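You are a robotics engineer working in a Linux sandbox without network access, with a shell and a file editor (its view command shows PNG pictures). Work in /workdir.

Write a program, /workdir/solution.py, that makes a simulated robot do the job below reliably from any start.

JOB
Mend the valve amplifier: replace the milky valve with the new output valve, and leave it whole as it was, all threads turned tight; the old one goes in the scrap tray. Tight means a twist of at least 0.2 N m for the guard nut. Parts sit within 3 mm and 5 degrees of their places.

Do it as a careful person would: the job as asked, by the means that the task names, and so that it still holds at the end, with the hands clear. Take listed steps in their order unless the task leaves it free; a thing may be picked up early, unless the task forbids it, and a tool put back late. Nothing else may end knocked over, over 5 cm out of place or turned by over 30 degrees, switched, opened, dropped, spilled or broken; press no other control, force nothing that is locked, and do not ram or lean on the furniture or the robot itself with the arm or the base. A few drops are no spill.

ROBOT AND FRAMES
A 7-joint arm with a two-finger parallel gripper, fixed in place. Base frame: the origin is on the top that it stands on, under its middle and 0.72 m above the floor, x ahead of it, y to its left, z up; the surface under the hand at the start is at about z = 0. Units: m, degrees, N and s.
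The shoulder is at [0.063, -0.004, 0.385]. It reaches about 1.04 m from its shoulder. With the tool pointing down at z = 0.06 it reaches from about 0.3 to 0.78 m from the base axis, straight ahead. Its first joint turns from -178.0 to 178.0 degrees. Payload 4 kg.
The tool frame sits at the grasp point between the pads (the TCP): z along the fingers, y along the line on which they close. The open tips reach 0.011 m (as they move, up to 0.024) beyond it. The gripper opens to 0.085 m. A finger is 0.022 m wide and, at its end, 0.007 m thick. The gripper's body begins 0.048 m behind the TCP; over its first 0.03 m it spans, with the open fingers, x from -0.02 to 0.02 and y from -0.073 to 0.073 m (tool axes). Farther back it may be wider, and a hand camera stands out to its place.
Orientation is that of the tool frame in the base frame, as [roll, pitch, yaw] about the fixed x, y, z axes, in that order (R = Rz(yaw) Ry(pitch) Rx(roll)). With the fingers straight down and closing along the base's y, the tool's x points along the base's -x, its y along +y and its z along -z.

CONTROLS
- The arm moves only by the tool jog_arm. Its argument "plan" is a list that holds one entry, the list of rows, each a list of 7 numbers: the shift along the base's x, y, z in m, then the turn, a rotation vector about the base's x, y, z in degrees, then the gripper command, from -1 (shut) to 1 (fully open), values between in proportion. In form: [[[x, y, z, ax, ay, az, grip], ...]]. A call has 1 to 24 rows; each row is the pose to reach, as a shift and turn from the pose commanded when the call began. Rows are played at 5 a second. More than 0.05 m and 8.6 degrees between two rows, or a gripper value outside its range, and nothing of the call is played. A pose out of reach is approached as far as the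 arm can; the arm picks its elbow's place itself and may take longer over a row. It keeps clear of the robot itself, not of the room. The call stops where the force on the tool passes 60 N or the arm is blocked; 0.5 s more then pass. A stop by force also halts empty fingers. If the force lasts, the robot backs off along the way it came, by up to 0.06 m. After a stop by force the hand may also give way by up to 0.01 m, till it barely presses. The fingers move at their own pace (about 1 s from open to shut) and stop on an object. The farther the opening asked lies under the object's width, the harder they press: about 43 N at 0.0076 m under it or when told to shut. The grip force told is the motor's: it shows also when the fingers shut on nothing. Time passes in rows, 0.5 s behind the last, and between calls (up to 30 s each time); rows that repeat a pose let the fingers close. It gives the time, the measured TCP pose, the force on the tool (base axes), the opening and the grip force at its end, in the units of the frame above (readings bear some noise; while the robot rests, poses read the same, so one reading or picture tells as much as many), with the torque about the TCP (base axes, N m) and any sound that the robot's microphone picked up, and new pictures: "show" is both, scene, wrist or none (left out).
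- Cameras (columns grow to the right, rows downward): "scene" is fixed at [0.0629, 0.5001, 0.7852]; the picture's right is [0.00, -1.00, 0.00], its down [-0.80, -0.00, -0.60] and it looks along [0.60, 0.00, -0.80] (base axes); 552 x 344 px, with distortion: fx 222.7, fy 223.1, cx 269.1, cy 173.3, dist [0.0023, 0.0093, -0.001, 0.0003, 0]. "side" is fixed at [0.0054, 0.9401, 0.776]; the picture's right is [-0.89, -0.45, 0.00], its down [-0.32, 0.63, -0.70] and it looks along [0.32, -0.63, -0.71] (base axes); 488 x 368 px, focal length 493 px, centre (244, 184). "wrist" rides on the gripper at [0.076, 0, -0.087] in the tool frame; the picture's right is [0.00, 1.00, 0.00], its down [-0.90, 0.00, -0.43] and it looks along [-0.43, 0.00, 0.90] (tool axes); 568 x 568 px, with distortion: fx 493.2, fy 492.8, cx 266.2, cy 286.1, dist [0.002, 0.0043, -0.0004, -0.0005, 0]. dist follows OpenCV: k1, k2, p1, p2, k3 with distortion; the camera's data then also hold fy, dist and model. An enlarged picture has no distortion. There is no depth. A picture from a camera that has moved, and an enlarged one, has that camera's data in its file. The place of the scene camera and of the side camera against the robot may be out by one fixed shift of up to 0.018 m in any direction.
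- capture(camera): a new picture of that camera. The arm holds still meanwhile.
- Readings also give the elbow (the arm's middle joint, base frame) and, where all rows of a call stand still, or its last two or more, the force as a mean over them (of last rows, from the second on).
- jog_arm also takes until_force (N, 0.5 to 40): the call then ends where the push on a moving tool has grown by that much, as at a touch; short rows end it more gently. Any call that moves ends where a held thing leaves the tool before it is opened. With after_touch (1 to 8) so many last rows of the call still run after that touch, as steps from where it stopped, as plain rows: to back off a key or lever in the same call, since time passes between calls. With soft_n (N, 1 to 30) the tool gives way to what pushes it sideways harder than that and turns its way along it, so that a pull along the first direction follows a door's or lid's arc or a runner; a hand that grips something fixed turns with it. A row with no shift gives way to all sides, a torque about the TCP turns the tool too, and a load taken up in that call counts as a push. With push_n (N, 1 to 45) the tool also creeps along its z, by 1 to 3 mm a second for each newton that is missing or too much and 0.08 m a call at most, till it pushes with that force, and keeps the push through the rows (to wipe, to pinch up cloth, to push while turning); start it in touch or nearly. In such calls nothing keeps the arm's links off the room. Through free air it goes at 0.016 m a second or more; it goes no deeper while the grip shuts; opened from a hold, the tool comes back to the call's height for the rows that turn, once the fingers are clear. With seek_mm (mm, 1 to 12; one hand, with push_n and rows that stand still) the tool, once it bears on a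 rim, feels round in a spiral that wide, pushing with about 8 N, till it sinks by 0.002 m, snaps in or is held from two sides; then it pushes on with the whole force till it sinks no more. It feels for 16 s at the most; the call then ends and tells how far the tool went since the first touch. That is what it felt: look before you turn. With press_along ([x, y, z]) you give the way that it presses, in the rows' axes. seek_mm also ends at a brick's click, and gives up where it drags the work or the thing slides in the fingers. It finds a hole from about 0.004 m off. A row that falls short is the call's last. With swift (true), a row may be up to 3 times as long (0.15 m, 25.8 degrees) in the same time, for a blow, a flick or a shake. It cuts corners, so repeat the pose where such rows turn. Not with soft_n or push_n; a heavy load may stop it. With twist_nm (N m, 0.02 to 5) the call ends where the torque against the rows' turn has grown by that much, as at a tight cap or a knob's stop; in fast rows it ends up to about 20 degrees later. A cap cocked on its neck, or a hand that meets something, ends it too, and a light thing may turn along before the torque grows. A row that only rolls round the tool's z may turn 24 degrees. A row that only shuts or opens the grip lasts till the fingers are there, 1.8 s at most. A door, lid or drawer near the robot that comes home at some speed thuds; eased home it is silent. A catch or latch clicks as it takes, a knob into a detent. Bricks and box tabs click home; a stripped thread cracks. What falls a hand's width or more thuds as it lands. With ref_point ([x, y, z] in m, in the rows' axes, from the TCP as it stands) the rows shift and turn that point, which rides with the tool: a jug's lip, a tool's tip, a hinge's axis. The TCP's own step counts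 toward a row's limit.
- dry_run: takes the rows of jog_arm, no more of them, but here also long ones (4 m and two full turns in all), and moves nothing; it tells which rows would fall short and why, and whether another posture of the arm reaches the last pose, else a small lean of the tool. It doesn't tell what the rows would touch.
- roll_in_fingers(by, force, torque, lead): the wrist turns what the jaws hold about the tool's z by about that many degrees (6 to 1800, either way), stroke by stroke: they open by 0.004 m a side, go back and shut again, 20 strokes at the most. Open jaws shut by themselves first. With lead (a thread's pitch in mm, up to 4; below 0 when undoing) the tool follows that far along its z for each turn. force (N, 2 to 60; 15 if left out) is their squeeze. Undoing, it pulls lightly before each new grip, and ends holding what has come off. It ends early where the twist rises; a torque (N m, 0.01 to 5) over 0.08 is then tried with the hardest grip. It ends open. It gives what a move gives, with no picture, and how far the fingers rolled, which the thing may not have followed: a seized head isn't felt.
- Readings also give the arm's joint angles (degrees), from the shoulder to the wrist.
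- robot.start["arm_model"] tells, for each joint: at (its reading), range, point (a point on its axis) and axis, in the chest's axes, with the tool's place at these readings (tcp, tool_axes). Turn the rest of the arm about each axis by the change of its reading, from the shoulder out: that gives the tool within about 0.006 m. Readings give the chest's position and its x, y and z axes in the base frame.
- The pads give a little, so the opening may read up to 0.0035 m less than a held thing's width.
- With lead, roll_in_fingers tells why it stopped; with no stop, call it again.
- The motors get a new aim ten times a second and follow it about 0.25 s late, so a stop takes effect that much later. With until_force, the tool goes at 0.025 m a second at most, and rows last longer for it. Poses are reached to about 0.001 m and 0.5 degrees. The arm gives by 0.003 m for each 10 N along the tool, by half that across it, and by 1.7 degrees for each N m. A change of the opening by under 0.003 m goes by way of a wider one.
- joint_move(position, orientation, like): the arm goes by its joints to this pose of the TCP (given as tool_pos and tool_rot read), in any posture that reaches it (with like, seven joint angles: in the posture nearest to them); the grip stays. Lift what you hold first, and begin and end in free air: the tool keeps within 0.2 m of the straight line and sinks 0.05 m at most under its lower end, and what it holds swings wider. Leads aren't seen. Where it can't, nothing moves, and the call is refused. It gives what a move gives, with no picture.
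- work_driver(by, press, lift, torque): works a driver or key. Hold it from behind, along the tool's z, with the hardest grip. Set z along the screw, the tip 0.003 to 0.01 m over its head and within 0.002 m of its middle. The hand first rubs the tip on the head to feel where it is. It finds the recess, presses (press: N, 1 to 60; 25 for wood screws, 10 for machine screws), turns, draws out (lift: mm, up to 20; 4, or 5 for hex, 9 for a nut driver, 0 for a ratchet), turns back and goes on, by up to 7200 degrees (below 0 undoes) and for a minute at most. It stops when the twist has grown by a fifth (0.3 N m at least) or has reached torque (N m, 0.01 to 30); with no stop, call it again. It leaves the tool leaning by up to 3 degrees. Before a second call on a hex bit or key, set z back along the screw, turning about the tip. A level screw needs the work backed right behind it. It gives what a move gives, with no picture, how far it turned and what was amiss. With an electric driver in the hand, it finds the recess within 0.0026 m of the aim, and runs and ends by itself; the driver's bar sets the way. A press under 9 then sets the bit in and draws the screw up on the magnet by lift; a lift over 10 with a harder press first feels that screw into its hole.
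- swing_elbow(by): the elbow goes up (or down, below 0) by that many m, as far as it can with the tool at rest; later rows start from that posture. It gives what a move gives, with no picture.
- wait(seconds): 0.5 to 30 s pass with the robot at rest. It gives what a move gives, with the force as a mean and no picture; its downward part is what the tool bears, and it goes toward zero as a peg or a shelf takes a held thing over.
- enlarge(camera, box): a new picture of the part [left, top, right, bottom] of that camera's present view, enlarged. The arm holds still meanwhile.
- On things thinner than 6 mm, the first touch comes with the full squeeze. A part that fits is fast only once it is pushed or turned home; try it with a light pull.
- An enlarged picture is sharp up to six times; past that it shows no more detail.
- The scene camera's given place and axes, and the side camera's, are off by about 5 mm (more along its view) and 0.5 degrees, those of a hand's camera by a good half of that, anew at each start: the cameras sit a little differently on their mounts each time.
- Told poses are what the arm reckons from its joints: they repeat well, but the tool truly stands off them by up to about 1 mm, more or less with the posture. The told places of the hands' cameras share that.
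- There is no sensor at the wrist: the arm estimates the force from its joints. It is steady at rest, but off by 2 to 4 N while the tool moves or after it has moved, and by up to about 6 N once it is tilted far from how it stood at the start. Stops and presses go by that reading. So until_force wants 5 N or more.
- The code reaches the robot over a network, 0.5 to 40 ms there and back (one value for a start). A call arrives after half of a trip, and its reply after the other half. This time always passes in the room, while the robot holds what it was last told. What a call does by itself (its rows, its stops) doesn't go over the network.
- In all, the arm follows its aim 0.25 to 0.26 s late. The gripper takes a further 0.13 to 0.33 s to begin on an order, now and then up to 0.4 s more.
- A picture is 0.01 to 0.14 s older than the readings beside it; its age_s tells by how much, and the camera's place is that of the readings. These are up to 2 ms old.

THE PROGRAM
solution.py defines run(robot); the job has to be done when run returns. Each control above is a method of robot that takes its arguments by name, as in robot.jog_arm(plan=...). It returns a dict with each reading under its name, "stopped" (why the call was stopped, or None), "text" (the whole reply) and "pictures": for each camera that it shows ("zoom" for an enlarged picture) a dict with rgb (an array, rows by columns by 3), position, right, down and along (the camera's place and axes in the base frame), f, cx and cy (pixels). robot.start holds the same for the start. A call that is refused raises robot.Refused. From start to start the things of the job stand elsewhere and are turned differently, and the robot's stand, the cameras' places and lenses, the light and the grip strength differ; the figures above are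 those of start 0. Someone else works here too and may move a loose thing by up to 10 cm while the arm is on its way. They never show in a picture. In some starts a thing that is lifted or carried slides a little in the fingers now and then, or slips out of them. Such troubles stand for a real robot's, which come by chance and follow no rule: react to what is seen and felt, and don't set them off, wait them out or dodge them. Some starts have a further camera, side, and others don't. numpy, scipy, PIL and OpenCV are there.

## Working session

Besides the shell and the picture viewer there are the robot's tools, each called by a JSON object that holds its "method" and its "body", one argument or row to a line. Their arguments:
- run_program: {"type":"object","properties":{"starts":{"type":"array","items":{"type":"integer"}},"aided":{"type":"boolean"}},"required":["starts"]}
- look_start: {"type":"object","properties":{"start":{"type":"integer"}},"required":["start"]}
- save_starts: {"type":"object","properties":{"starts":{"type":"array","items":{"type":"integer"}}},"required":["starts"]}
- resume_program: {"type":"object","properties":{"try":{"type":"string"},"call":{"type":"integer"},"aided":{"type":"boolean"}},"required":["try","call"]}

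Start 0 reads:
time: 0.0
tool_pos: [0.4361, 0.3249, 0.376]
tool_rot: [-180.0, 0.1, -180.0]
ft_force: [0.0, 0.0, 0.0]
moment: [0.0, 0.0, 0.0]
gripper_width: 0.0852
finger_force: 0.0
joint angles: [37.8, 27.2, -4.6, 76.5, 2.2, 76.4, 137.6]
elbow: [0.2149, 0.1131, 0.7591]
chest position: [-0.0001, 0.0, 0.3848]
chest axes: [[1.0, 0.0004, 0.0], [-0.0004, 1.0, 0.0], [0.0, 0.0, 1.0]]
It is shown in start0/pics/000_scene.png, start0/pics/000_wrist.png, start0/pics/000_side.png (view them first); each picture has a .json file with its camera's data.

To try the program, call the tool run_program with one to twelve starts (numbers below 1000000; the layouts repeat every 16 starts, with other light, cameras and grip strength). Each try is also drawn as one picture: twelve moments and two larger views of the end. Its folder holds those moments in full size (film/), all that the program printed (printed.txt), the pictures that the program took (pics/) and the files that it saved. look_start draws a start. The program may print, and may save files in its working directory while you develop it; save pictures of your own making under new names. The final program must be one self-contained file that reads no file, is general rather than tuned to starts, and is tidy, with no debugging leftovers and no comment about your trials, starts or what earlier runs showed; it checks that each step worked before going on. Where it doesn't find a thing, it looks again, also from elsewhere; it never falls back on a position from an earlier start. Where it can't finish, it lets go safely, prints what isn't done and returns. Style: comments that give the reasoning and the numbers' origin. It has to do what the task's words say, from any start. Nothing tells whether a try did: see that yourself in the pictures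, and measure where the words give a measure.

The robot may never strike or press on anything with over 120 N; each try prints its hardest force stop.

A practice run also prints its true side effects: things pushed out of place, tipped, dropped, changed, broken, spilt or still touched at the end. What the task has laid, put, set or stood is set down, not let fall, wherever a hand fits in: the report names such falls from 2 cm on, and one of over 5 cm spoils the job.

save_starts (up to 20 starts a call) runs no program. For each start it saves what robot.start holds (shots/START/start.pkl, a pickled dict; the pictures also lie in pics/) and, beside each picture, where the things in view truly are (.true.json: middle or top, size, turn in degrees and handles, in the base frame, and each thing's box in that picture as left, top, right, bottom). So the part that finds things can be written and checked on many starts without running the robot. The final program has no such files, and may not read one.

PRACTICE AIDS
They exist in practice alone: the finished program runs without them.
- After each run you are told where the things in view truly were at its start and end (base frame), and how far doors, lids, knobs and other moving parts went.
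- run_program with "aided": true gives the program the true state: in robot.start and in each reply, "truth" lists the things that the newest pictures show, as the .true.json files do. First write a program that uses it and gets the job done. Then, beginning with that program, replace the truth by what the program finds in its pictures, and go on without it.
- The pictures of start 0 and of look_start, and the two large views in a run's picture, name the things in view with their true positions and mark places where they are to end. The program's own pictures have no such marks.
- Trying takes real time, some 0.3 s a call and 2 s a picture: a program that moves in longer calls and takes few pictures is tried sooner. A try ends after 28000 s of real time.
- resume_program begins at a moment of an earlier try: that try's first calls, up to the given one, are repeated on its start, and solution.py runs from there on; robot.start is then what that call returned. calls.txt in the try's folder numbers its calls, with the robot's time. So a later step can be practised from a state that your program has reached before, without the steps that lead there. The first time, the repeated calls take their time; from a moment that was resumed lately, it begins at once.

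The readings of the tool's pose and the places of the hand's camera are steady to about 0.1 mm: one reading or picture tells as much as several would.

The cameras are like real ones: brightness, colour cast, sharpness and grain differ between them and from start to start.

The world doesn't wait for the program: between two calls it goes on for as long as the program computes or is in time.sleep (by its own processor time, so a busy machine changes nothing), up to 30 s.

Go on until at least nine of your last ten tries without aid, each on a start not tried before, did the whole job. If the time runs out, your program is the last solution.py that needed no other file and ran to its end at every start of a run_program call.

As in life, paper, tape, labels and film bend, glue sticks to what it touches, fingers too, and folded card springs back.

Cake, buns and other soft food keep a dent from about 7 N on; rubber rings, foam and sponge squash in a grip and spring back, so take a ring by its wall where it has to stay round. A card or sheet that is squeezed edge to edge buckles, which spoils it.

```bash
cd /workdir; ls -laR . | head -50; cat start0/pics/*.json; nproc; free -g; python3 -c "import cv2, numpy, scipy; print(cv2.__version__, numpy.__version__, scipy.__version__)"
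```

```text
.:
total 16
drwxr-xr-x  4 agent agent 4096 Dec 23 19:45 .
drwxr-xr-x 22 root  root  4096 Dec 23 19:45 ..
drwxr-xr-x  2 agent agent 4096 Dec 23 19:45 pics
drwxr-xr-x  3 agent agent 4096 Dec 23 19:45 start0

./pics:
total 8
drwxr-xr-x 2 agent agent 4096 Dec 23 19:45 .
drwxr-xr-x 4 agent agent 4096 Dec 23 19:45 ..

./start0:
total 12
drwxr-xr-x 3 agent agent 4096 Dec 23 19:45 .
drwxr-xr-x 4 agent agent 4096 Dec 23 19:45 ..
drwxr-xr-x 2 agent agent 4096 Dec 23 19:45 pics

./start0/pics:
total 980
drwxr-xr-x 2 agent agent   4096 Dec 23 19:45 .
drwxr-xr-x 3 agent agent   4096 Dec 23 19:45 ..
-rw-r--r-- 1 agent agent    272 Jan  1  1970 000_scene.json
-rw-r--r-- 1 agent agent 273279 Jan  1  1970 000_scene.png
-rw-r--r-- 1 agent agent    197 Jan  1  1970 000_side.json
-rw-r--r-- 1 agent agent 289313 Jan  1  1970 000_side.png
-rw-r--r-- 1 agent agent    271 Jan  1  1970 000_wrist.json
-rw-r--r-- 1 agent agent 416607 Jan  1  1970 000_wrist.png
{"position": [0.0629, 0.5001, 0.7852], "right": [0.0029, -1.0, 0.0], "down": [-0.8022, -0.0023, -0.5971], "along": [0.5971, 0.0017, -0.8022], "f": 222.7, "cx": 269.1, "cy": 173.3, "fy": 223.1, "dist": [0.0023, 0.0093, -0.001, 0.0003, 0], "model": "radial", "age_s": 0.081}{"position": [0.0054, 0.9401, 0.776], "right": [-0.8915, -0.453, 0.0], "down": [-0.3222, 0.6341, -0.7029], "along": [0.3184, -0.6267, -0.7113], "f": 493.1, "cx": 244.0, "cy": 184.0, "age_s": 0.077}{"position": [0.3609, 0.3249, 0.463], "right": [-0.0013, 1.0, -0.0005], "down": [0.902, 0.0014, 0.4319], "along": [0.4319, 0.0001, -0.902], "f": 493.2, "cx": 266.2, "cy": 286.1, "fy": 492.8, "dist": [0.002, 0.0043, -0.0004, -0.0005, 0], "model": "radial", "age_s": 0.049}2
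               total        used        free      shared  buff/cache   available
Mem:               3           0           3           0           0           3
Swap:              0           0           0
4.12.0 2.3.5 1.16.1
```

View /workdir/start0/pics/000_scene.png

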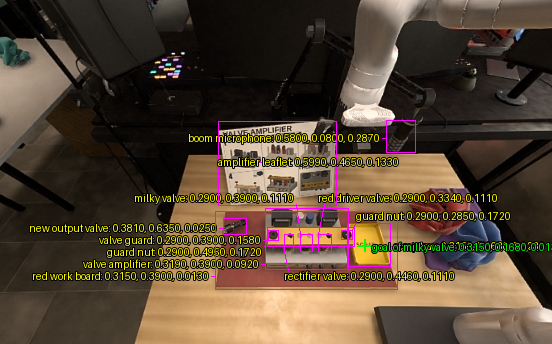

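View /workdir/start0/pics/000_wrist.png

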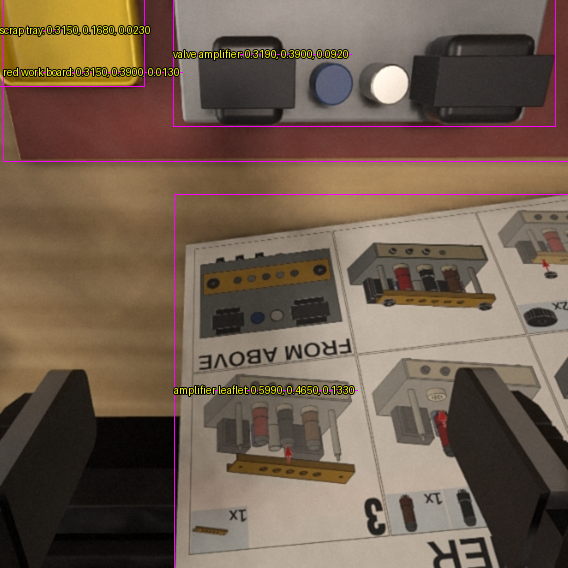

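View /workdir/start0/pics/000_side.png

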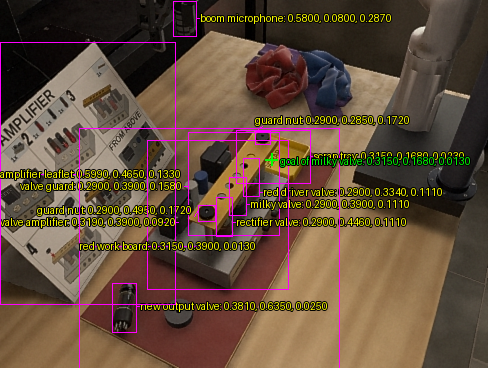

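{"method": "save_starts", "body": {
  "starts": [0,1,2,3,4,5,6,7,8,9,10,11,12,13,14,15]
}}

```text
shots/0: start.pkl, pics/000_scene.true.json, pics/000_wrist.true.json, pics/000_side.true.json
shots/1: start.pkl, pics/000_scene.true.json, pics/000_wrist.true.json, pics/000_side.true.json
shots/2: start.pkl, pics/000_scene.true.json, pics/000_wrist.true.json, pics/000_side.true.json
shots/3: start.pkl, pics/000_scene.true.json, pics/000_wrist.true.json, pics/000_side.true.json
shots/4: start.pkl, pics/000_scene.true.json, pics/000_wrist.true.json, pics/000_side.true.json
shots/5: start.pkl, pics/000_scene.true.json, pics/000_wrist.true.json, pics/000_side.true.json
shots/6: start.pkl, pics/000_scene.true.json, pics/000_wrist.true.json, pics/000_side.true.json
shots/7: start.pkl, pics/000_scene.true.json, pics/000_wrist.true.json, pics/000_side.true.json
shots/8: start.pkl, pics/000_scene.true.json, pics/000_wrist.true.json, pics/000_side.true.json
shots/9: start.pkl, pics/000_scene.true.json, pics/000_wrist.true.json, pics/000_side.true.json
shots/10: start.pkl, pics/000_scene.true.json, pics/000_wrist.true.json, pics/000_side.true.json
shots/11: start.pkl, pics/000_scene.true.json, pics/000_wrist.true.json, pics/000_side.true.json
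shots/12: start.pkl, pics/000_scene.true.json, pics/000_wrist.true.json, pics/000_side.true.json
shots/13: start.pkl, pics/000_scene.true.json, pics/000_wrist.true.json, pics/000_side.true.json
shots/14: start.pkl, pics/000_scene.true.json, pics/000_wrist.true.json, pics/000_side.true.json
shots/15: start.pkl, pics/000_scene.true.json, pics/000_wrist.true.json, pics/000_side.true.json
```

```bash
cd /workdir; ls -R shots/0; cat shots/0/pics/000_scene.true.json; echo; python3 -c "
import pickle
s=pickle.load(open('shots/0/start.pkl','rb'))
for k,v in s.items():
    if k=='pictures':
        for c,p in v.items():
            print(c,{a:(b if a!='rgb' else b.shape) for a,b in p.items()})
    else: print(k,v)
"
```

```text
shots/0:
pics
start.pkl

shots/0/pics:
000_scene.json
000_scene.png
000_scene.true.json
000_side.json
000_side.png
000_side.true.json
000_wrist.json
000_wrist.png
000_wrist.true.json
{"time_s": 0.0, "things": [{"name": "valve guard", "centre": [0.29, 0.39, 0.158], "size": [0.248, 0.05, 0.015], "yaw": -90.0, "tilt": 0, "foot_top_z": [0.151, 0.166], "box": [267, 227, 354, 246]}, {"name": "rectifier valve", "centre": [0.29, 0.446, 0.111], "size": [0.032, 0.032, 0.089], "yaw": -90.0, "tilt": 0, "foot_top_z": [0.066, 0.155], "box": [284, 234, 293, 251]}, {"name": "new output valve", "centre": [0.381, 0.635, 0.025], "size": [0.032, 0.032, 0.089], "yaw": 28.0, "tilt": 92, "foot_top_z": [0.007, 0.042], "box": [223, 218, 246, 234]}, {"name": "red driver valve", "centre": [0.29, 0.334, 0.111], "size": [0.032, 0.032, 0.089], "yaw": -90.0, "tilt": 0, "foot_top_z": [0.066, 0.155], "box": [318, 234, 331, 251]}, {"name": "guard nut", "centre": [0.29, 0.495, 0.172], "size": [0.026, 0.026, 0.013], "yaw": -90.0, "tilt": 0, "foot_top_z": [0.166, 0.179], "box": [268, 230, 278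, 240]}, {"name": "guard nut", "centre": [0.29, 0.285, 0.172], "size": [0.026, 0.026, 0.013], "yaw": -90.0, "tilt": 0, "foot_top_z": [0.166, 0.179], "box": [341, 230, 352, 239]}, {"name": "milky valve", "centre": [0.29, 0.39, 0.111], "size": [0.032, 0.032, 0.089], "yaw": -90.0, "tilt": 0, "foot_top_z": [0.066, 0.155], "box": [300, 234, 312, 251]}, {"name": "scrap tray inside", "top": [0.315, 0.168, 0.013], "size": [0.1, 0.13], "yaw": -90.0}, {"name": "boom microphone", "centre": [0.58, 0.08, 0.287], "size": [0.046, 0.046, 0.125], "yaw": 90.0, "tilt": 180, "foot_top_z": [0.225, 0.35], "box": [386, 120, 415, 152]}, {"name": "valve amplifier", "centre": [0.319, 0.39, 0.092], "size": [0.26, 0.182, 0.165], "yaw": -90.0, "tilt": 0, "foot_top_z": [0.009, 0.174], "box": [265, 208, 348, 269]}, {"name": "amplifier leaflet", "centre": [0.599, 0.465, 0.133], "size": [0.42, 0.193, 0.265], "yaw": -82.0, "tilt": 0, "foot_top_z": [0.0, 0.265], "box": [218, 121, 336, 205]}, {"name": "red work board", "centre": [0.315, 0.39, 0.013], "size": [0.58, 0.27, 0.025], "yaw": -90.0, "tilt": 0, "foot_top_z": [0.0, 0.025], "box": [215, 211, 397, 289]}, {"name": "scrap tray", "centre": [0.315, 0.168, 0.023], "size": [0.11, 0.14, 0.028], "yaw": -90.0, "tilt": 0, "foot_top_z": [0.009, 0.037], "box": [347, 223, 390, 266]}]}
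stopped None
text time: 0.0
tool_pos: [0.4361, 0.3249, 0.376]
tool_rot: [-180.0, 0.1, -180.0]
ft_force: [0.0, 0.0, 0.0]
moment: [0.0, 0.0, 0.0]
gripper_width: 0.0852
finger_force: 0.0
joint angles: [37.8, 27.2, -4.6, 76.5, 2.2, 76.4, 137.6]
elbow: [0.2149, 0.1131, 0.7591]
chest position: [-0.0001, 0.0, 0.3848]
chest axes: [[1.0, 0.0004, 0.0], [-0.0004, 1.0, 0.0], [0.0, 0.0, 1.0]]
time 0.0
tool_pos [0.4361, 0.3249, 0.376]
tool_rot [-180.0, 0.1, -180.0]
ft_force [0.0, 0.0, 0.0]
moment [0.0, 0.0, 0.0]
gripper_width 0.0852
finger_force 0.0
joint angles [37.8, 27.2, -4.6, 76.5, 2.2, 76.4, 137.6]
elbow [0.2149, 0.1131, 0.7591]
chest position [-0.0001, 0.0, 0.3848]
chest axes [[1.0, 0.0004, 0.0], [-0.0004, 1.0, 0.0], [0.0, 0.0, 1.0]]
scene {'position': array([0.0629, 0.5001, 0.7852]), 'right': array([ 0.0029, -1.    ,  0.    ]), 'down': array([-0.8022, -0.0023, -0.5971]), 'along': array([ 0.5971,  0.0017, -0.8022]), 'f': 222.7, 'cx': 269.1, 'cy': 173.3, 'fy': 223.1, 'dist': array([ 0.0023,  0.0093, -0.001 ,  0.0003,  0.    ]), 'model': 'radial', 'age_s': 0.081, 'rgb': (344, 552, 3)}
wrist {'position': array([0.3609, 0.3249, 0.463 ]), 'right': array([-1.3e-03,  1.0e+00, -5.0e-04]), 'down': array([0.902 , 0.0014, 0.4319]), 'along': array([ 4.319e-01,  1.000e-04, -9.020e-01]), 'f': 493.2, 'cx': 266.2, 'cy': 286.1, 'fy': 492.8, 'dist': array([ 0.002 ,  0.0043, -0.0004, -0.0005,  0.    ]), 'model': 'radial', 'age_s': 0.049, 'rgb': (568, 568, 3)}
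side {'position': array([0.0054, 0.9401, 0.776 ]), 'right': array([-0.8915, -0.453 ,  0.    ]), 'down': array([-0.3222,  0.6341, -0.7029]), 'along': array([ 0.3184, -0.6267, -0.7113]), 'f': 493.1, 'cx': 244.0, 'cy': 184.0, 'age_s': 0.077, 'rgb': (368, 488, 3)}
arm_model {'at': [37.82, 27.18, -4.63, 76.5, 2.2, 76.36, 137.56], 'range': [[-175.0, 175.0], [-126.0, 126.0], [-175.0, 175.0], [2.0, 145.0], [-175.0, 175.0], [-117.0, 117.0], [-175.0, 175.0]], 'point': [[0.06, 0.0, -0.1283], [0.0633, -0.0042, 0.0], [0.1431, 0.0496, 0.1872], [0.2148, 0.1133, 0.3746], [0.36, 0.2548, 0.3258], [0.4358, 0.3244, 0.3009], [0.4359, 0.3246, 0.1335]], 'axis': [[0.0, 0.0, 1.0], [-0.6132, 0.7899, 0.0], [-0.3608, -0.2801, -0.8896], [-0.6679, 0.7433, 0.0369], [-0.7172, -0.6561, 0.235], [-0.6751, 0.7377, -0.0005], [-0.001, -0.0002, 1.0]], 'slides': [False, False, False, False, False, False, False], 'tcp': [0.436, 0.3246, -0.0086], 'tool_axes': [[-1.0, -0.0004, -0.001], [-0.0004, 1.0, 0.0002], [0.001, 0.0002, -1.0]]}
```

```bash
cd /workdir; python3 -c "
import pickle, json
for i in range(16):
    s=pickle.load(open(f'shots/{i}/start.pkl','rb'))
    print('==',i,s['tool_pos'],s['tool_rot'],list(s['pictures']), s['chest position'], s['joint angles'])
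    for c,p in s['pictures'].items():
        print('   ',c,p['position'],p['along'],p['f'],p['rgb'].shape)
    t=json.load(open(f'shots/{i}/pics/000_scene.true.json'))
    for th in sorted(t['things'],key=lambda x:x['name']):
        print('  ',th['name'],th.get('centre',th.get('top')),th['size'],th['yaw'],th.get('tilt'),th.get('foot_top_z'))
" > /tmp/all.txt; head -120 /tmp/all.txt
python3 -c "
import cv2, numpy as np
ims=[cv2.imread(f'/workdir/shots/{i}/pics/000_scene.png') for i in range(16)]
print([i.shape for i in ims])
H=max(i.shape[0] for i in ims);W=max(i.shape[1] for i in ims)
ims=[cv2.copyMakeBorder(i,0,H-i.shape[0],0,W-i.shape[1],cv2.BORDER_CONSTANT) for i in ims]
cv2.imwrite('/tmp/m0.png',np.vstack([np.hstack(ims[r*3:r*3+3]) for r in range(3)]))
ims+= [ims[0]*0]*2
cv2.imwrite('/tmp/m1.png',np.vstack([np.hstack(ims[r*3:r*3+3]) for r in range(3,6)]))
"
```

```text
== 0 [0.4361, 0.3249, 0.376] [-180.0, 0.1, -180.0] ['scene', 'wrist', 'side'] [-0.0001, 0.0, 0.3848] [37.8, 27.2, -4.6, 76.5, 2.2, 76.4, 137.6]
    scene [0.0629 0.5001 0.7852] [ 0.5971  0.0017 -0.8022] 222.7 (344, 552, 3)
    wrist [0.3609 0.3249 0.463 ] [ 4.319e-01  1.000e-04 -9.020e-01] 493.2 (568, 568, 3)
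    side [0.0054 0.9401 0.776 ] [ 0.3184 -0.6267 -0.7113] 493.1 (368, 488, 3)
   amplifier leaflet [0.599, 0.465, 0.133] [0.42, 0.193, 0.265] -82.0 0 [0.0, 0.265]
   boom microphone [0.58, 0.08, 0.287] [0.046, 0.046, 0.125] 90.0 180 [0.225, 0.35]
   guard nut [0.29, 0.495, 0.172] [0.026, 0.026, 0.013] -90.0 0 [0.166, 0.179]
   guard nut [0.29, 0.285, 0.172] [0.026, 0.026, 0.013] -90.0 0 [0.166, 0.179]
   milky valve [0.29, 0.39, 0.111] [0.032, 0.032, 0.089] -90.0 0 [0.066, 0.155]
   new output valve [0.381, 0.635, 0.025] [0.032, 0.032, 0.089] 28.0 92 [0.007, 0.042]
   rectifier valve [0.29, 0.446, 0.111] [0.032, 0.032, 0.089] -90.0 0 [0.066, 0.155]
   red driver valve [0.29, 0.334, 0.111] [0.032, 0.032, 0.089] -90.0 0 [0.066, 0.155]
   red work board [0.315, 0.39, 0.013] [0.58, 0.27, 0.025] -90.0 0 [0.0, 0.025]
   scrap tray [0.315, 0.168, 0.023] [0.11, 0.14, 0.028] -90.0 0 [0.009, 0.037]
   scrap tray inside [0.315, 0.168, 0.013] [0.1, 0.13] -90.0 None None
   valve amplifier [0.319, 0.39, 0.092] [0.26, 0.182, 0.165] -90.0 0 [0.009, 0.174]
   valve guard [0.29, 0.39, 0.158] [0.248, 0.05, 0.015] -90.0 0 [0.151, 0.166]
== 1 [0.4548, 0.0659, 0.4631] [179.9, 0.0, -179.9] ['scene', 'wrist', 'side'] [0.0, -0.0003, 0.385] [-33.0, 21.7, -62.7, 81.0, 19.2, 88.7, 151.7]
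    scene [0.058  0.6329 0.7922] [ 0.3701 -0.7944 -0.4817] 244.5 (344, 552, 3)
    wrist [0.3793 0.0646 0.5501] [ 4.309e-01  9.000e-04 -9.024e-01] 493.2 (568, 568, 3)
    side [0.6258 1.198  0.8591] [-0.0699 -0.8219 -0.5653] 505.5 (368, 488, 3)
   boom microphone [0.537, -0.212, 0.287] [0.046, 0.046, 0.125] 45.0 180 [0.225, 0.35]
   guard nut [0.626, 0.286, 0.172] [0.026, 0.026, 0.013] -135.0 0 [0.166, 0.179]
   guard nut [0.477, 0.138, 0.172] [0.026, 0.026, 0.013] -135.0 0 [0.166, 0.179]
   milky valve [0.552, 0.212, 0.111] [0.032, 0.032, 0.089] -135.0 0 [0.066, 0.155]
   new output valve [0.782, 0.334, 0.025] [0.032, 0.032, 0.089] 163.0 92 [0.007, 0.042]
   rectifier valve [0.591, 0.252, 0.111] [0.032, 0.032, 0.089] -135.0 0 [0.066, 0.155]
   red driver valve [0.512, 0.172, 0.111] [0.032, 0.032, 0.089] -135.0 0 [0.066, 0.155]
   scrap tray inside [0.412, 0.037, 0.013] [0.1, 0.13] -135.0 None None
   valve amplifier [0.572, 0.192, 0.092] [0.26, 0.182, 0.165] -135.0 0 [0.009, 0.174]
   valve guard [0.552, 0.212, 0.158] [0.248, 0.05, 0.015] -135.0 0 [0.151, 0.166]
== 2 [0.4393, 0.1347, 0.3885] [-179.9, 0.1, 180.0] ['scene', 'wrist', 'side'] [0.0, 0.0, 0.3849] [-22.4, 24.7, -61.1, 92.0, 22.3, 76.5, 138.3]
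    scene [0.0611 0.641  0.7864] [ 0.5152 -0.4165 -0.749 ] 240.5 (344, 552, 3)
    wrist [0.3629 0.1333 0.4752] [ 4.313e-01 -4.000e-04 -9.022e-01] 493.2 (568, 568, 3)
    side [0.5952 0.8918 1.1258] [-0.1094 -0.6135 -0.7821] 505.5 (368, 488, 3)
   boom microphone [0.467, -0.283, 0.287] [0.046, 0.046, 0.125] 45.0 180 [0.225, 0.35]
   guard nut [0.555, 0.216, 0.172] [0.026, 0.026, 0.013] -135.0 0 [0.166, 0.179]
   guard nut [0.407, 0.067, 0.172] [0.026, 0.026, 0.013] -135.0 0 [0.166, 0.179]
   milky valve [0.481, 0.141, 0.111] [0.032, 0.032, 0.089] -135.0 0 [0.066, 0.155]
   new output valve [0.716, 0.248, 0.024] [0.032, 0.032, 0.089] 89.0 91 [0.004, 0.045]
   rectifier valve [0.52, 0.181, 0.111] [0.032, 0.032, 0.089] -135.0 0 [0.066, 0.155]
   red driver valve [0.441, 0.102, 0.111] [0.032, 0.032, 0.089] -135.0 0 [0.066, 0.155]
   red work board [0.499, 0.124, 0.013] [0.58, 0.27, 0.025] -135.0 0 [0.0, 0.025]
   scrap tray [0.342, -0.033, 0.023] [0.11, 0.14, 0.028] -135.0 0 [0.009, 0.037]
   scrap tray inside [0.342, -0.033, 0.013] [0.1, 0.13] -135.0 None None
   valve amplifier [0.501, 0.121, 0.092] [0.26, 0.182, 0.165] -135.0 0 [0.009, 0.174]
   valve guard [0.481, 0.141, 0.158] [0.248, 0.05, 0.015] -135.0 0 [0.151, 0.166]
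== 3 [0.5034, 0.1461, 0.396] [180.0, 0.0, 180.0] ['scene', 'wrist', 'side'] [0.0001, 0.0001, 0.3849] [-10.9, 29.7, -48.3, 79.0, 22.0, 80.9, 142.9]
    scene [0.2181 0.4851 0.627 ] [-0.0877 -0.6901 -0.7184] 190.5 (344, 552, 3)
    wrist [0.4287 0.1465 0.4829] [ 4.302e-01  2.000e-04 -9.027e-01] 493.2 (568, 568, 3)
    side [-0.0959  0.0974  0.8678] [ 0.6802  0.1547 -0.7165] 479.5 (368, 488, 3)
   boom microphone [0.537, -0.283, 0.287] [0.046, 0.046, 0.125] 45.0 180 [0.225, 0.35]
   guard nut [0.626, 0.216, 0.172] [0.026, 0.026, 0.013] -135.0 0 [0.166, 0.179]
   guard nut [0.477, 0.067, 0.172] [0.026, 0.026, 0.013] -135.0 0 [0.166, 0.179]
   milky valve [0.552, 0.141, 0.111] [0.032, 0.032, 0.089] -135.0 0 [0.066, 0.155]
   new output valve [0.623, 0.345, 0.025] [0.032, 0.032, 0.089] 91.0 92 [0.007, 0.042]
   rectifier valve [0.591, 0.181, 0.111] [0.032, 0.032, 0.089] -135.0 0 [0.066, 0.155]
   red driver valve [0.512, 0.102, 0.111] [0.032, 0.032, 0.089] -135.0 0 [0.066, 0.155]
   red work board [0.569, 0.124, 0.013] [0.58, 0.27, 0.025] -135.0 0 [0.0, 0.025]
   scrap tray [0.412, -0.033, 0.023] [0.11, 0.14, 0.028] -135.0 0 [0.009, 0.037]
   scrap tray inside [0.412, -0.033, 0.013] [0.1, 0.13] -135.0 None None
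   valve amplifier [0.572, 0.121, 0.092] [0.26, 0.182, 0.165] -135.0 0 [0.009, 0.174]
   valve guard [0.552, 0.141, 0.158] [0.248, 0.05, 0.015] -135.0 0 [0.151, 0.166]
== 4 [0.4452, -0.0421, 0.3958] [-180.0, 0.0, -180.0] ['scene', 'wrist', 'side'] [-0.0001, -0.0001, 0.3849] [-135.1, -40.7, -83.1, 93.6, -40.4, 91.7, -127.3]
    scene [0.0664 0.649  0.7886] [ 0.7602 -0.0475 -0.6479] 198.7 (344, 552, 3)
    wrist [ 0.3687 -0.0433  0.4827] [ 4.302e-01 -8.000e-04 -9.027e-01] 493.2 (568, 568, 3)
    side [0.6412 1.0269 0.97  ] [-0.1217 -0.7316 -0.6708] 505.5 (368, 488, 3)
   amplifier leaflet [0.737, -0.103, 0.133] [0.42, 0.193, 0.265] -135.0 0 [0.0, 0.265]
   boom microphone [0.502, -0.318, 0.287] [0.046, 0.046, 0.125] 45.0 180 [0.225, 0.35]
   guard nut [0.59, 0.18, 0.172] [0.026, 0.026, 0.013] -135.0 0 [0.166, 0.179]
   guard nut [0.442, 0.032, 0.172] [0.026, 0.026, 0.013] -135.0 0 [0.166, 0.179]
   milky valve [0.516, 0.106, 0.111] [0.032, 0.032, 0.089] -135.0 0 [0.066, 0.155]
   new output valve [0.616, 0.303, 0.024] [0.032, 0.032, 0.089] -94.0 91 [0.004, 0.045]
   rectifier valve [0.556, 0.146, 0.111] [0.032, 0.032, 0.089] -135.0 0 [0.066, 0.155]
   red driver valve [0.477, 0.066, 0.111] [0.032, 0.032, 0.089] -135.0 0 [0.066, 0.155]
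   red work board [0.534, 0.088, 0.013] [0.58, 0.27, 0.025] -135.0 0 [0.0, 0.025]
   scrap tray [0.377, -0.069, 0.023] [0.11, 0.14, 0.028] -135.0 0 [0.009, 0.037]
   scrap tray inside [0.377, -0.069, 0.013] [0.1, 0.13] -135.0 None None
   valve amplifier [0.537, 0.085, 0.092] [0.26, 0.182, 0.165] -135.0 0 [0.009, 0.174]
   valve guard [0.516, 0.106, 0.158] [0.248, 0.05, 0.015] -135.0 0 [0.151, 0.166]
== 5 [0.496, -0.0295, 0.42] [-180.0, 0.1, 180.0] ['scene', 'wrist', 'side'] [0.0, -0.0, 0.3848] [29.9, 21.5, 50.0, 84.0, -16.5, 82.1, -159.6]
    scene [0.0538 0.4798 0.6359] [ 0.1768 -0.9354 -0.3061] 183.5 (344, 552, 3)
    wrist [ 0.4182 -0.0291  0.5068] [ 0.4312 -0.0011 -0.9023] 493.2 (568, 568, 3)
    side [0.7377 0.8773 1.0831] [-0.1896 -0.6234 -0.7585] 505.5 (368, 488, 3)
   amplifier leaflet [0.751, -0.1, 0.133] [0.42, 0.193, 0.265] -135.0 0 [0.0, 0.265]
   boom microphone [0.502, -0.318, 0.287] [0.046, 0.046, 0.125] 45.0 180 [0.225, 0.35]
   guard nut [0.59, 0.18, 0.172] [0.026, 0.026, 0.013] -135.0 0 [0.166, 0.179]
   guard nut [0.442, 0.032, 0.172] [0.026, 0.026, 0.013] -135.0 0 [0.166, 0.179]
   milky valve [0.516, 0.106, 0.111] [0.032, 0.032, 0.089] -135.0 0 [0.066, 0.155]
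   new output valve [0.709, 0.245, 0.025] [0.032, 0.032, 0.089] -178.0 92 [0.007, 0.042]
   rectifier valve [0.556, 0.146, 0.111] [0.032, 0.032, 0.089] -135.0 0 [0.066, 0.155]
   red driver valve [0.477, 0.066, 0.111] [0.032, 0.032, 0.089] -135.0 0 [0.066, 0.155]
   red work board [0.534, 0.088, 0.013] [0.58, 0.27, 0.025] -135.0 0 [0.0, 0.025]
   scrap tray [0.377, -0.069, 0.023] [0.11, 0.14, 0.028] -135.0 0 [0.009, 0.037]
   scrap tray inside [0.377, -0.069, 0.013] [0.1, 0.13] -135.0 None None
   valve amplifier [0.537, 0.085, 0.092] [0.26, 0.182, 0.165] -135.0 0 [0.009, 0.174]
   valve guard [0.516, 0.106, 0.158] [0.248, 0.05, 0.015] -135.0 0 [0.151, 0.166]
== 6 [0.0766, 0.3677, 0.4648] [179.9, -0.1, -179.9] ['scene', 'wrist', 'side'] [0.0, 0.0001, 0.3848] [86.6, 7.5, -0.7, 87.5, 0.0, 84.9, 92.8]
    scene [0.0517 0.6422 0.7825] [ 0.0799 -0.3601 -0.9295] 238.8 (344, 552, 3)
    wrist [-0.0006  0.3681  0.5517] [ 0.4286  0.003  -0.9035] 493.2 (568, 568, 3)
    side [-0.2967  1.3384  0.8593] [ 0.4702 -0.6733 -0.5706] 505.5 (368, 488, 3)
   guard nut [0.29, 0.595, 0.172] [0.026, 0.026, 0.013] -90.0 0 [0.166, 0.179]
   guard nut [0.29, 0.385, 0.172] [0.026, 0.026, 0.013] -90.0 0 [0.166, 0.179]
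   milky valve [0.29, 0.49, 0.111] [0.032, 0.032, 0.089] -90.0 0 [0.066, 0.155]
   new output valve [0.256, 0.769, 0.023] [0.032, 0.032, 0.089] -9.0 90 [0.001, 0.045]
   rectifier valve [0.29, 0.546, 0.111] [0.032, 0.032, 0.089] -90.0 0 [0.066, 0.155]
   red driver valve [0.29, 0.434, 0.111] [0.032, 0.032, 0.089] -90.0 0 [0.066, 0.155]
   scrap tray inside [0.315, 0.268, 0.013] [0.1, 0.13] -90.0 None None
   valve guard [0.29, 0.49, 0.158] [0.248, 0.05, 0.015] -90.0 0 [0.151, 0.166]
== 7 [0.4855, 0.2443, 0.3942] [180.0, 0.0, -179.9] ['scene', 'wrist', 'side'] [-0.0001, 0.0, 0.3849] [15.8, 27.6, -22.9, 74.8, 10.6, 79.7, 141.7]
    scene [0.0524 0.4888 0.7842] [ 0.1103 -0.5174 -0.8486] 192.3 (344, 552, 3)
    wrist [0.4088 0.2428 0.481 ] [ 0.4309  0.0011 -0.9025] 493.2 (568, 568, 3)
    side [-0.1226  0.9436  0.7152] [ 0.503  -0.6248 -0.5972] 476.1 (368, 488, 3)
   amplifier leaflet [0.603, 0.483, 0.133] [0.42, 0.193, 0.265] -97.0 0 [0.0, 0.265]
   boom microphone [0.58, 0.08, 0.287] [0.046, 0.046, 0.125] 90.0 180 [0.225, 0.35]
   guard nut [0.29, 0.495, 0.172] [0.026, 0.026, 0.013] -90.0 0 [0.166, 0.179]
   guard nut [0.29, 0.285, 0.172] [0.026, 0.026, 0.013] -90.0 0 [0.166, 0.179]
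   milky valve [0.29, 0.39, 0.111] [0.032, 0.032, 0.089] -90.0 0 [0.066, 0.155]
   new output valve [0.353, 0.637, 0.025] [0.032, 0.032, 0.089] -106.0 92 [0.007, 0.042]
   rectifier valve [0.29, 0.446, 0.111] [0.032, 0.032, 0.089] -90.0 0 [0.066, 0.155]
[(344, 552, 3), (344, 552, 3), (344, 552, 3), (344, 552, 3), (344, 552, 3), (344, 552, 3), (344, 552, 3), (344, 552, 3), (344, 552, 3), (344, 552, 3), (344, 552, 3), (344, 552, 3), (344, 552, 3), (344, 552, 3), (344, 552, 3), (344, 552, 3)]
```

View /tmp/m0.png

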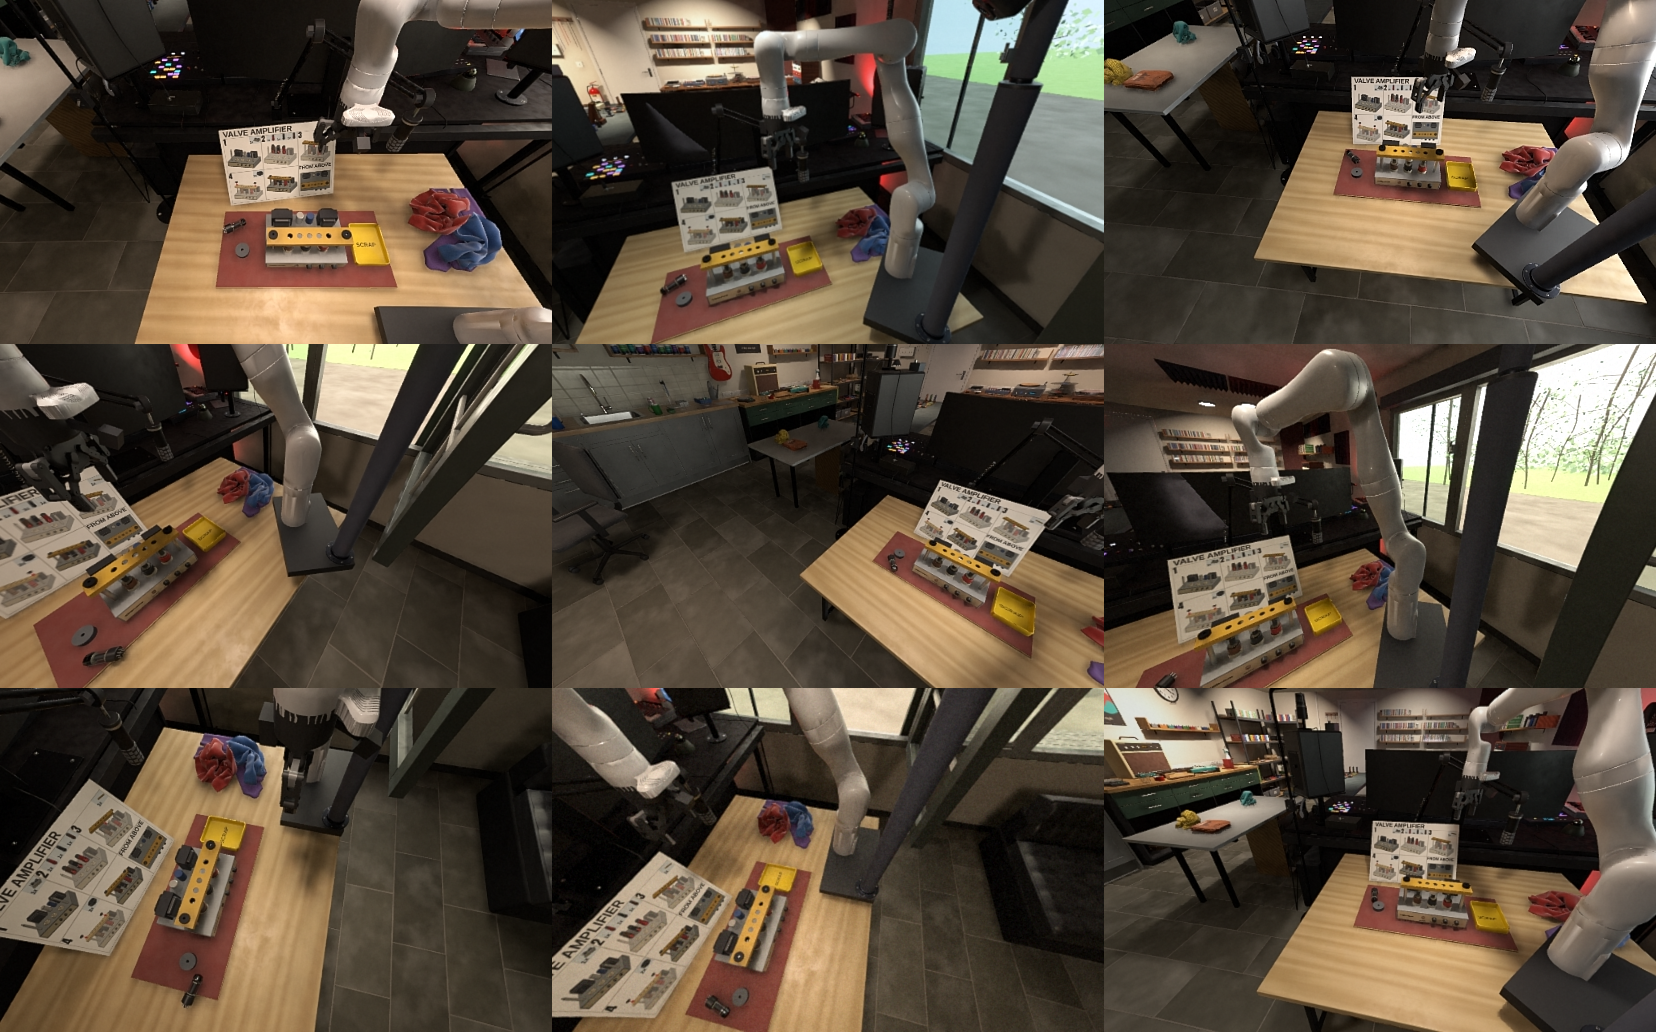

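View /tmp/m1.png

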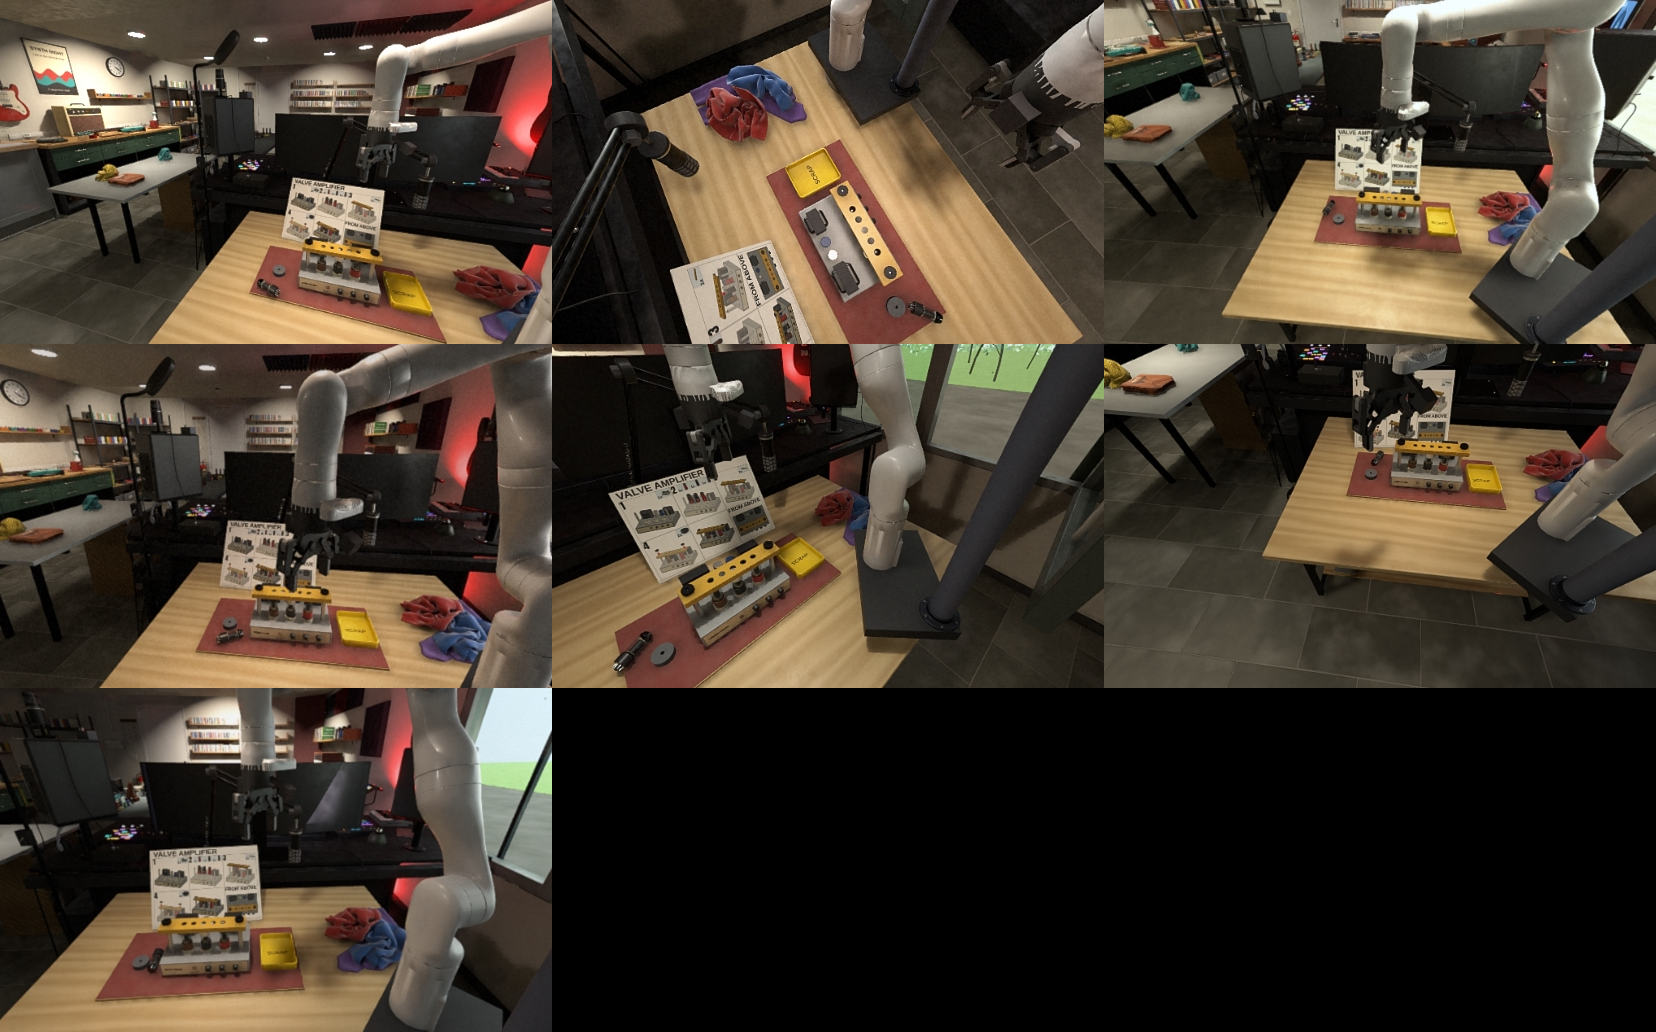

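```bash
cd /workdir; cat > tab.py <<'E'
import pickle, json, numpy as np, glob
for i in range(16):
    s=pickle.load(open(f'shots/{i}/start.pkl','rb'))
    T={}
    for f in glob.glob(f'shots/{i}/pics/*.true.json'):
        for th in json.load(open(f))['things']:
            T[th['name']]=th
    g=T['valve guard']; c=np.array(g['centre']); a=np.radians(g['yaw'])
    u=np.array([np.cos(a),np.sin(a),0]); v=np.array([-np.sin(a),np.cos(a),0])
    def L(n):
        if n not in T: return None
        p=np.array(T[n].get('centre',T[n].get('top')))-c
        return (round(p@u,3).item(),round(p@v,3).item(), round((T[n]['yaw']-g['yaw']+180)%360-180))
    n=T['new output valve']
    print(i,'guard',g['centre'][:2],g['yaw'],'new',L('new output valve'),n['centre'],n['tilt'],n['foot_top_z'],'r=%.3f'%np.hypot(*n['centre'][:2]),'leaf',L('amplifier leaflet'),'mic',L('boom microphone'),'milky',L('milky valve'),'tray',L('scrap tray inside'), 'tool',s['tool_pos'], list(s['pictures']), s['joint angles'])
    if i==15: print(T.keys())
E
python3 tab.py
```

```text
0 guard [0.29, 0.39] -90.0 new (-0.245, 0.091, 118) [0.381, 0.635, 0.025] 92 [0.007, 0.042] r=0.741 leaf (-0.075, 0.309, 8) mic (0.31, 0.29, -180) milky (0.0, 0.0, 0) tray (0.222, 0.025, 0) tool [0.4361, 0.3249, 0.376] ['scene', 'wrist', 'side'] [37.8, 27.2, -4.6, 76.5, 2.2, 76.4, 137.6]
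1 guard [0.552, 0.212] -135.0 new (-0.249, 0.076, -62) [0.782, 0.334, 0.025] 92 [0.007, 0.042] r=0.850 leaf None mic (0.31, 0.289, -180) milky (0.0, 0.0, 0) tray (0.223, 0.025, 0) tool [0.4548, 0.0659, 0.4631] ['scene', 'wrist', 'side'] [-33.0, 21.7, -62.7, 81.0, 19.2, 88.7, 151.7]
2 guard [0.481, 0.141] -135.0 new (-0.242, 0.091, -136) [0.716, 0.248, 0.024] 91 [0.004, 0.045] r=0.758 leaf None mic (0.31, 0.29, -180) milky (0.0, 0.0, 0) tray (0.221, 0.025, 0) tool [0.4393, 0.1347, 0.3885] ['scene', 'wrist', 'side'] [-22.4, 24.7, -61.1, 92.0, 22.3, 76.5, 138.3]
3 guard [0.552, 0.141] -135.0 new (-0.194, -0.094, -134) [0.623, 0.345, 0.025] 92 [0.007, 0.042] r=0.712 leaf None mic (0.31, 0.289, -180) milky (0.0, 0.0, 0) tray (0.222, 0.024, 0) tool [0.5034, 0.1461, 0.396] ['scene', 'wrist', 'side'] [-10.9, 29.7, -48.3, 79.0, 22.0, 80.9, 142.9]
4 guard [0.516, 0.106] -135.0 new (-0.21, -0.069, 41) [0.616, 0.303, 0.024] 91 [0.004, 0.045] r=0.686 leaf (-0.008, 0.304, 0) mic (0.31, 0.29, -180) milky (0.0, 0.0, 0) tray (0.222, 0.025, 0) tool [0.4452, -0.0421, 0.3958] ['scene', 'wrist', 'side'] [-135.1, -40.7, -83.1, 93.6, -40.4, 91.7, -127.3]
5 guard [0.516, 0.106] -135.0 new (-0.235, 0.038, -43) [0.709, 0.245, 0.025] 92 [0.007, 0.042] r=0.750 leaf (-0.021, 0.312, 0) mic (0.31, 0.29, -180) milky (0.0, 0.0, 0) tray (0.222, 0.025, 0) tool [0.496, -0.0295, 0.42] ['scene', 'wrist', 'side'] [29.9, 21.5, 50.0, 84.0, -16.5, 82.1, -159.6]
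6 guard [0.29, 0.49] -90.0 new (-0.279, -0.034, 81) [0.256, 0.769, 0.023] 90 [0.001, 0.045] r=0.810 leaf None mic None milky (0.0, 0.0, 0) tray (0.222, 0.025, 0) tool [0.0766, 0.3677, 0.4648] ['scene', 'wrist', 'side'] [86.6, 7.5, -0.7, 87.5, 0.0, 84.9, 92.8]
7 guard [0.29, 0.39] -90.0 new (-0.247, 0.063, -16) [0.353, 0.637, 0.025] 92 [0.007, 0.042] r=0.728 leaf (-0.093, 0.313, -7) mic (0.31, 0.29, -180) milky (0.0, 0.0, 0) tray (0.222, 0.025, 0) tool [0.4855, 0.2443, 0.3942] ['scene', 'wrist', 'side'] [15.8, 27.6, -22.9, 74.8, 10.6, 79.7, 141.7]
8 guard [0.446, 0.106] -135.0 new (-0.238, 0.067, 9) [0.662, 0.227, 0.024] 91 [0.004, 0.045] r=0.700 leaf (-0.086, 0.305, 4) mic (0.31, 0.289, -180) milky (0.0, 0.0, 0) tray (0.223, 0.025, 0) tool [0.5316, -0.115, 0.3639] ['scene', 'wrist', 'side'] [16.7, 31.4, 50.8, 82.1, -24.3, 77.8, -144.9]
9 guard [0.481, 0.141] -135.0 new (-0.227, -0.087, -110) [0.58, 0.363, 0.024] 91 [0.004, 0.045] r=0.684 leaf (-0.032, 0.308, -8) mic (0.31, 0.29, -180) milky (0.0, 0.0, 0) tray (0.221, 0.025, 0) tool [0.455, 0.0651, 0.4214] ['scene', 'wrist', 'side'] [-34.4, 24.0, -64.5, 87.6, 21.7, 82.1, 148.8]
10 guard [0.29, 0.49] -90.0 new (-0.256, -0.055, -51) [0.235, 0.746, 0.024] 91 [0.004, 0.045] r=0.782 leaf None mic None milky (0.0, 0.0, 0) tray (0.222, 0.025, 0) tool [0.0922, 0.4587, 0.4164] ['scene', 'wrist', 'side'] [88.1, 20.8, 3.4, 78.8, -1.2, 80.5, 95.3]
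11 guard [0.516, 0.177] -135.0 new (-0.267, 0.063, 166) [0.749, 0.321, 0.025] 92 [0.007, 0.042] r=0.815 leaf None mic None milky (0.0, 0.0, 0) tray (0.222, 0.025, 0) tool [0.4541, 0.2378, 0.4227] ['scene', 'wrist', 'side'] [16.4, 22.5, -22.4, 77.0, 8.4, 82.1, 141.7]
12 guard [0.552, 0.141] -135.0 new (-0.193, -0.059, -58) [0.647, 0.319, 0.024] 91 [0.004, 0.045] r=0.721 leaf None mic None milky (0.0, 0.0, 0) tray (0.222, 0.024, 0) tool [0.3448, 0.3043, 0.3796] ['scene', 'wrist', 'side'] [44.0, 16.5, -3.6, 91.9, 1.1, 71.6, 132.1]
13 guard [0.446, 0.106] -135.0 new (-0.257, 0.058, -61) [0.669, 0.247, 0.025] 92 [0.001, 0.049] r=0.713 leaf (0.053, 0.336, -2) mic (0.31, 0.289, -180) milky (0.001, -0.001, 0) tray (0.223, 0.025, 0) tool [0.4597, -0.0025, 0.3908] ['scene', 'wrist', 'side'] [-44.8, 26.2, -65.7, 92.1, 24.2, 77.7, 156.0]
14 guard [0.481, 0.071] -135.0 new (-0.194, 0.103, -20) [0.691, 0.135, 0.025] 92 [0.007, 0.042] r=0.704 leaf None mic None milky (0.0, 0.0, 0) tray (0.222, 0.025, 0) tool [0.3793, 0.3696, 0.3675] ['scene', 'wrist', 'side'] [53.9, 26.1, 7.7, 79.7, -3.5, 74.4, 133.9]
15 guard [0.587, 0.177] -135.0 new (-0.164, 0.008, 1) [0.709, 0.287, 0.025] 92 [0.001, 0.048] r=0.765 leaf None mic (0.31, 0.291, -180) milky (0.0, 0.0, 0) tray (0.222, 0.025, 0) tool [0.4544, 0.0717, 0.4518] ['scene', 'wrist', 'side'] [-33.3, 23.1, -65.0, 82.7, 20.8, 87.3, 149.1]
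dict_keys(['valve guard', 'rectifier valve', 'new output valve', 'red driver valve', 'guard nut', 'milky valve', 'scrap tray inside', 'boom microphone', 'valve amplifier', 'scrap tray'])
```

{"method": "look_start", "body": {
  "start": 10
}}

```text
time: 0.0
tool_pos: [0.0922, 0.4587, 0.4164]
tool_rot: [180.0, 0.1, -179.9]
ft_force: [0.0, 0.0, 0.0]
moment: [0.0, 0.0, 0.0]
gripper_width: 0.0852
finger_force: 0.0
joint angles: [88.1, 20.8, 3.4, 78.8, -1.2, 80.5, 95.3]
elbow: [0.0699, 0.1489, 0.7781]
chest position: [-0.0002, 0.0001, 0.3849]
chest axes: [[1.0, 0.0004, 0.0], [-0.0004, 1.0, 0.0], [0.0, 0.0, 1.0]]
pictures: runs/002_start10/pics/000_scene.png, runs/002_start10/pics/000_wrist.png, runs/002_start10/pics/000_side.png
```

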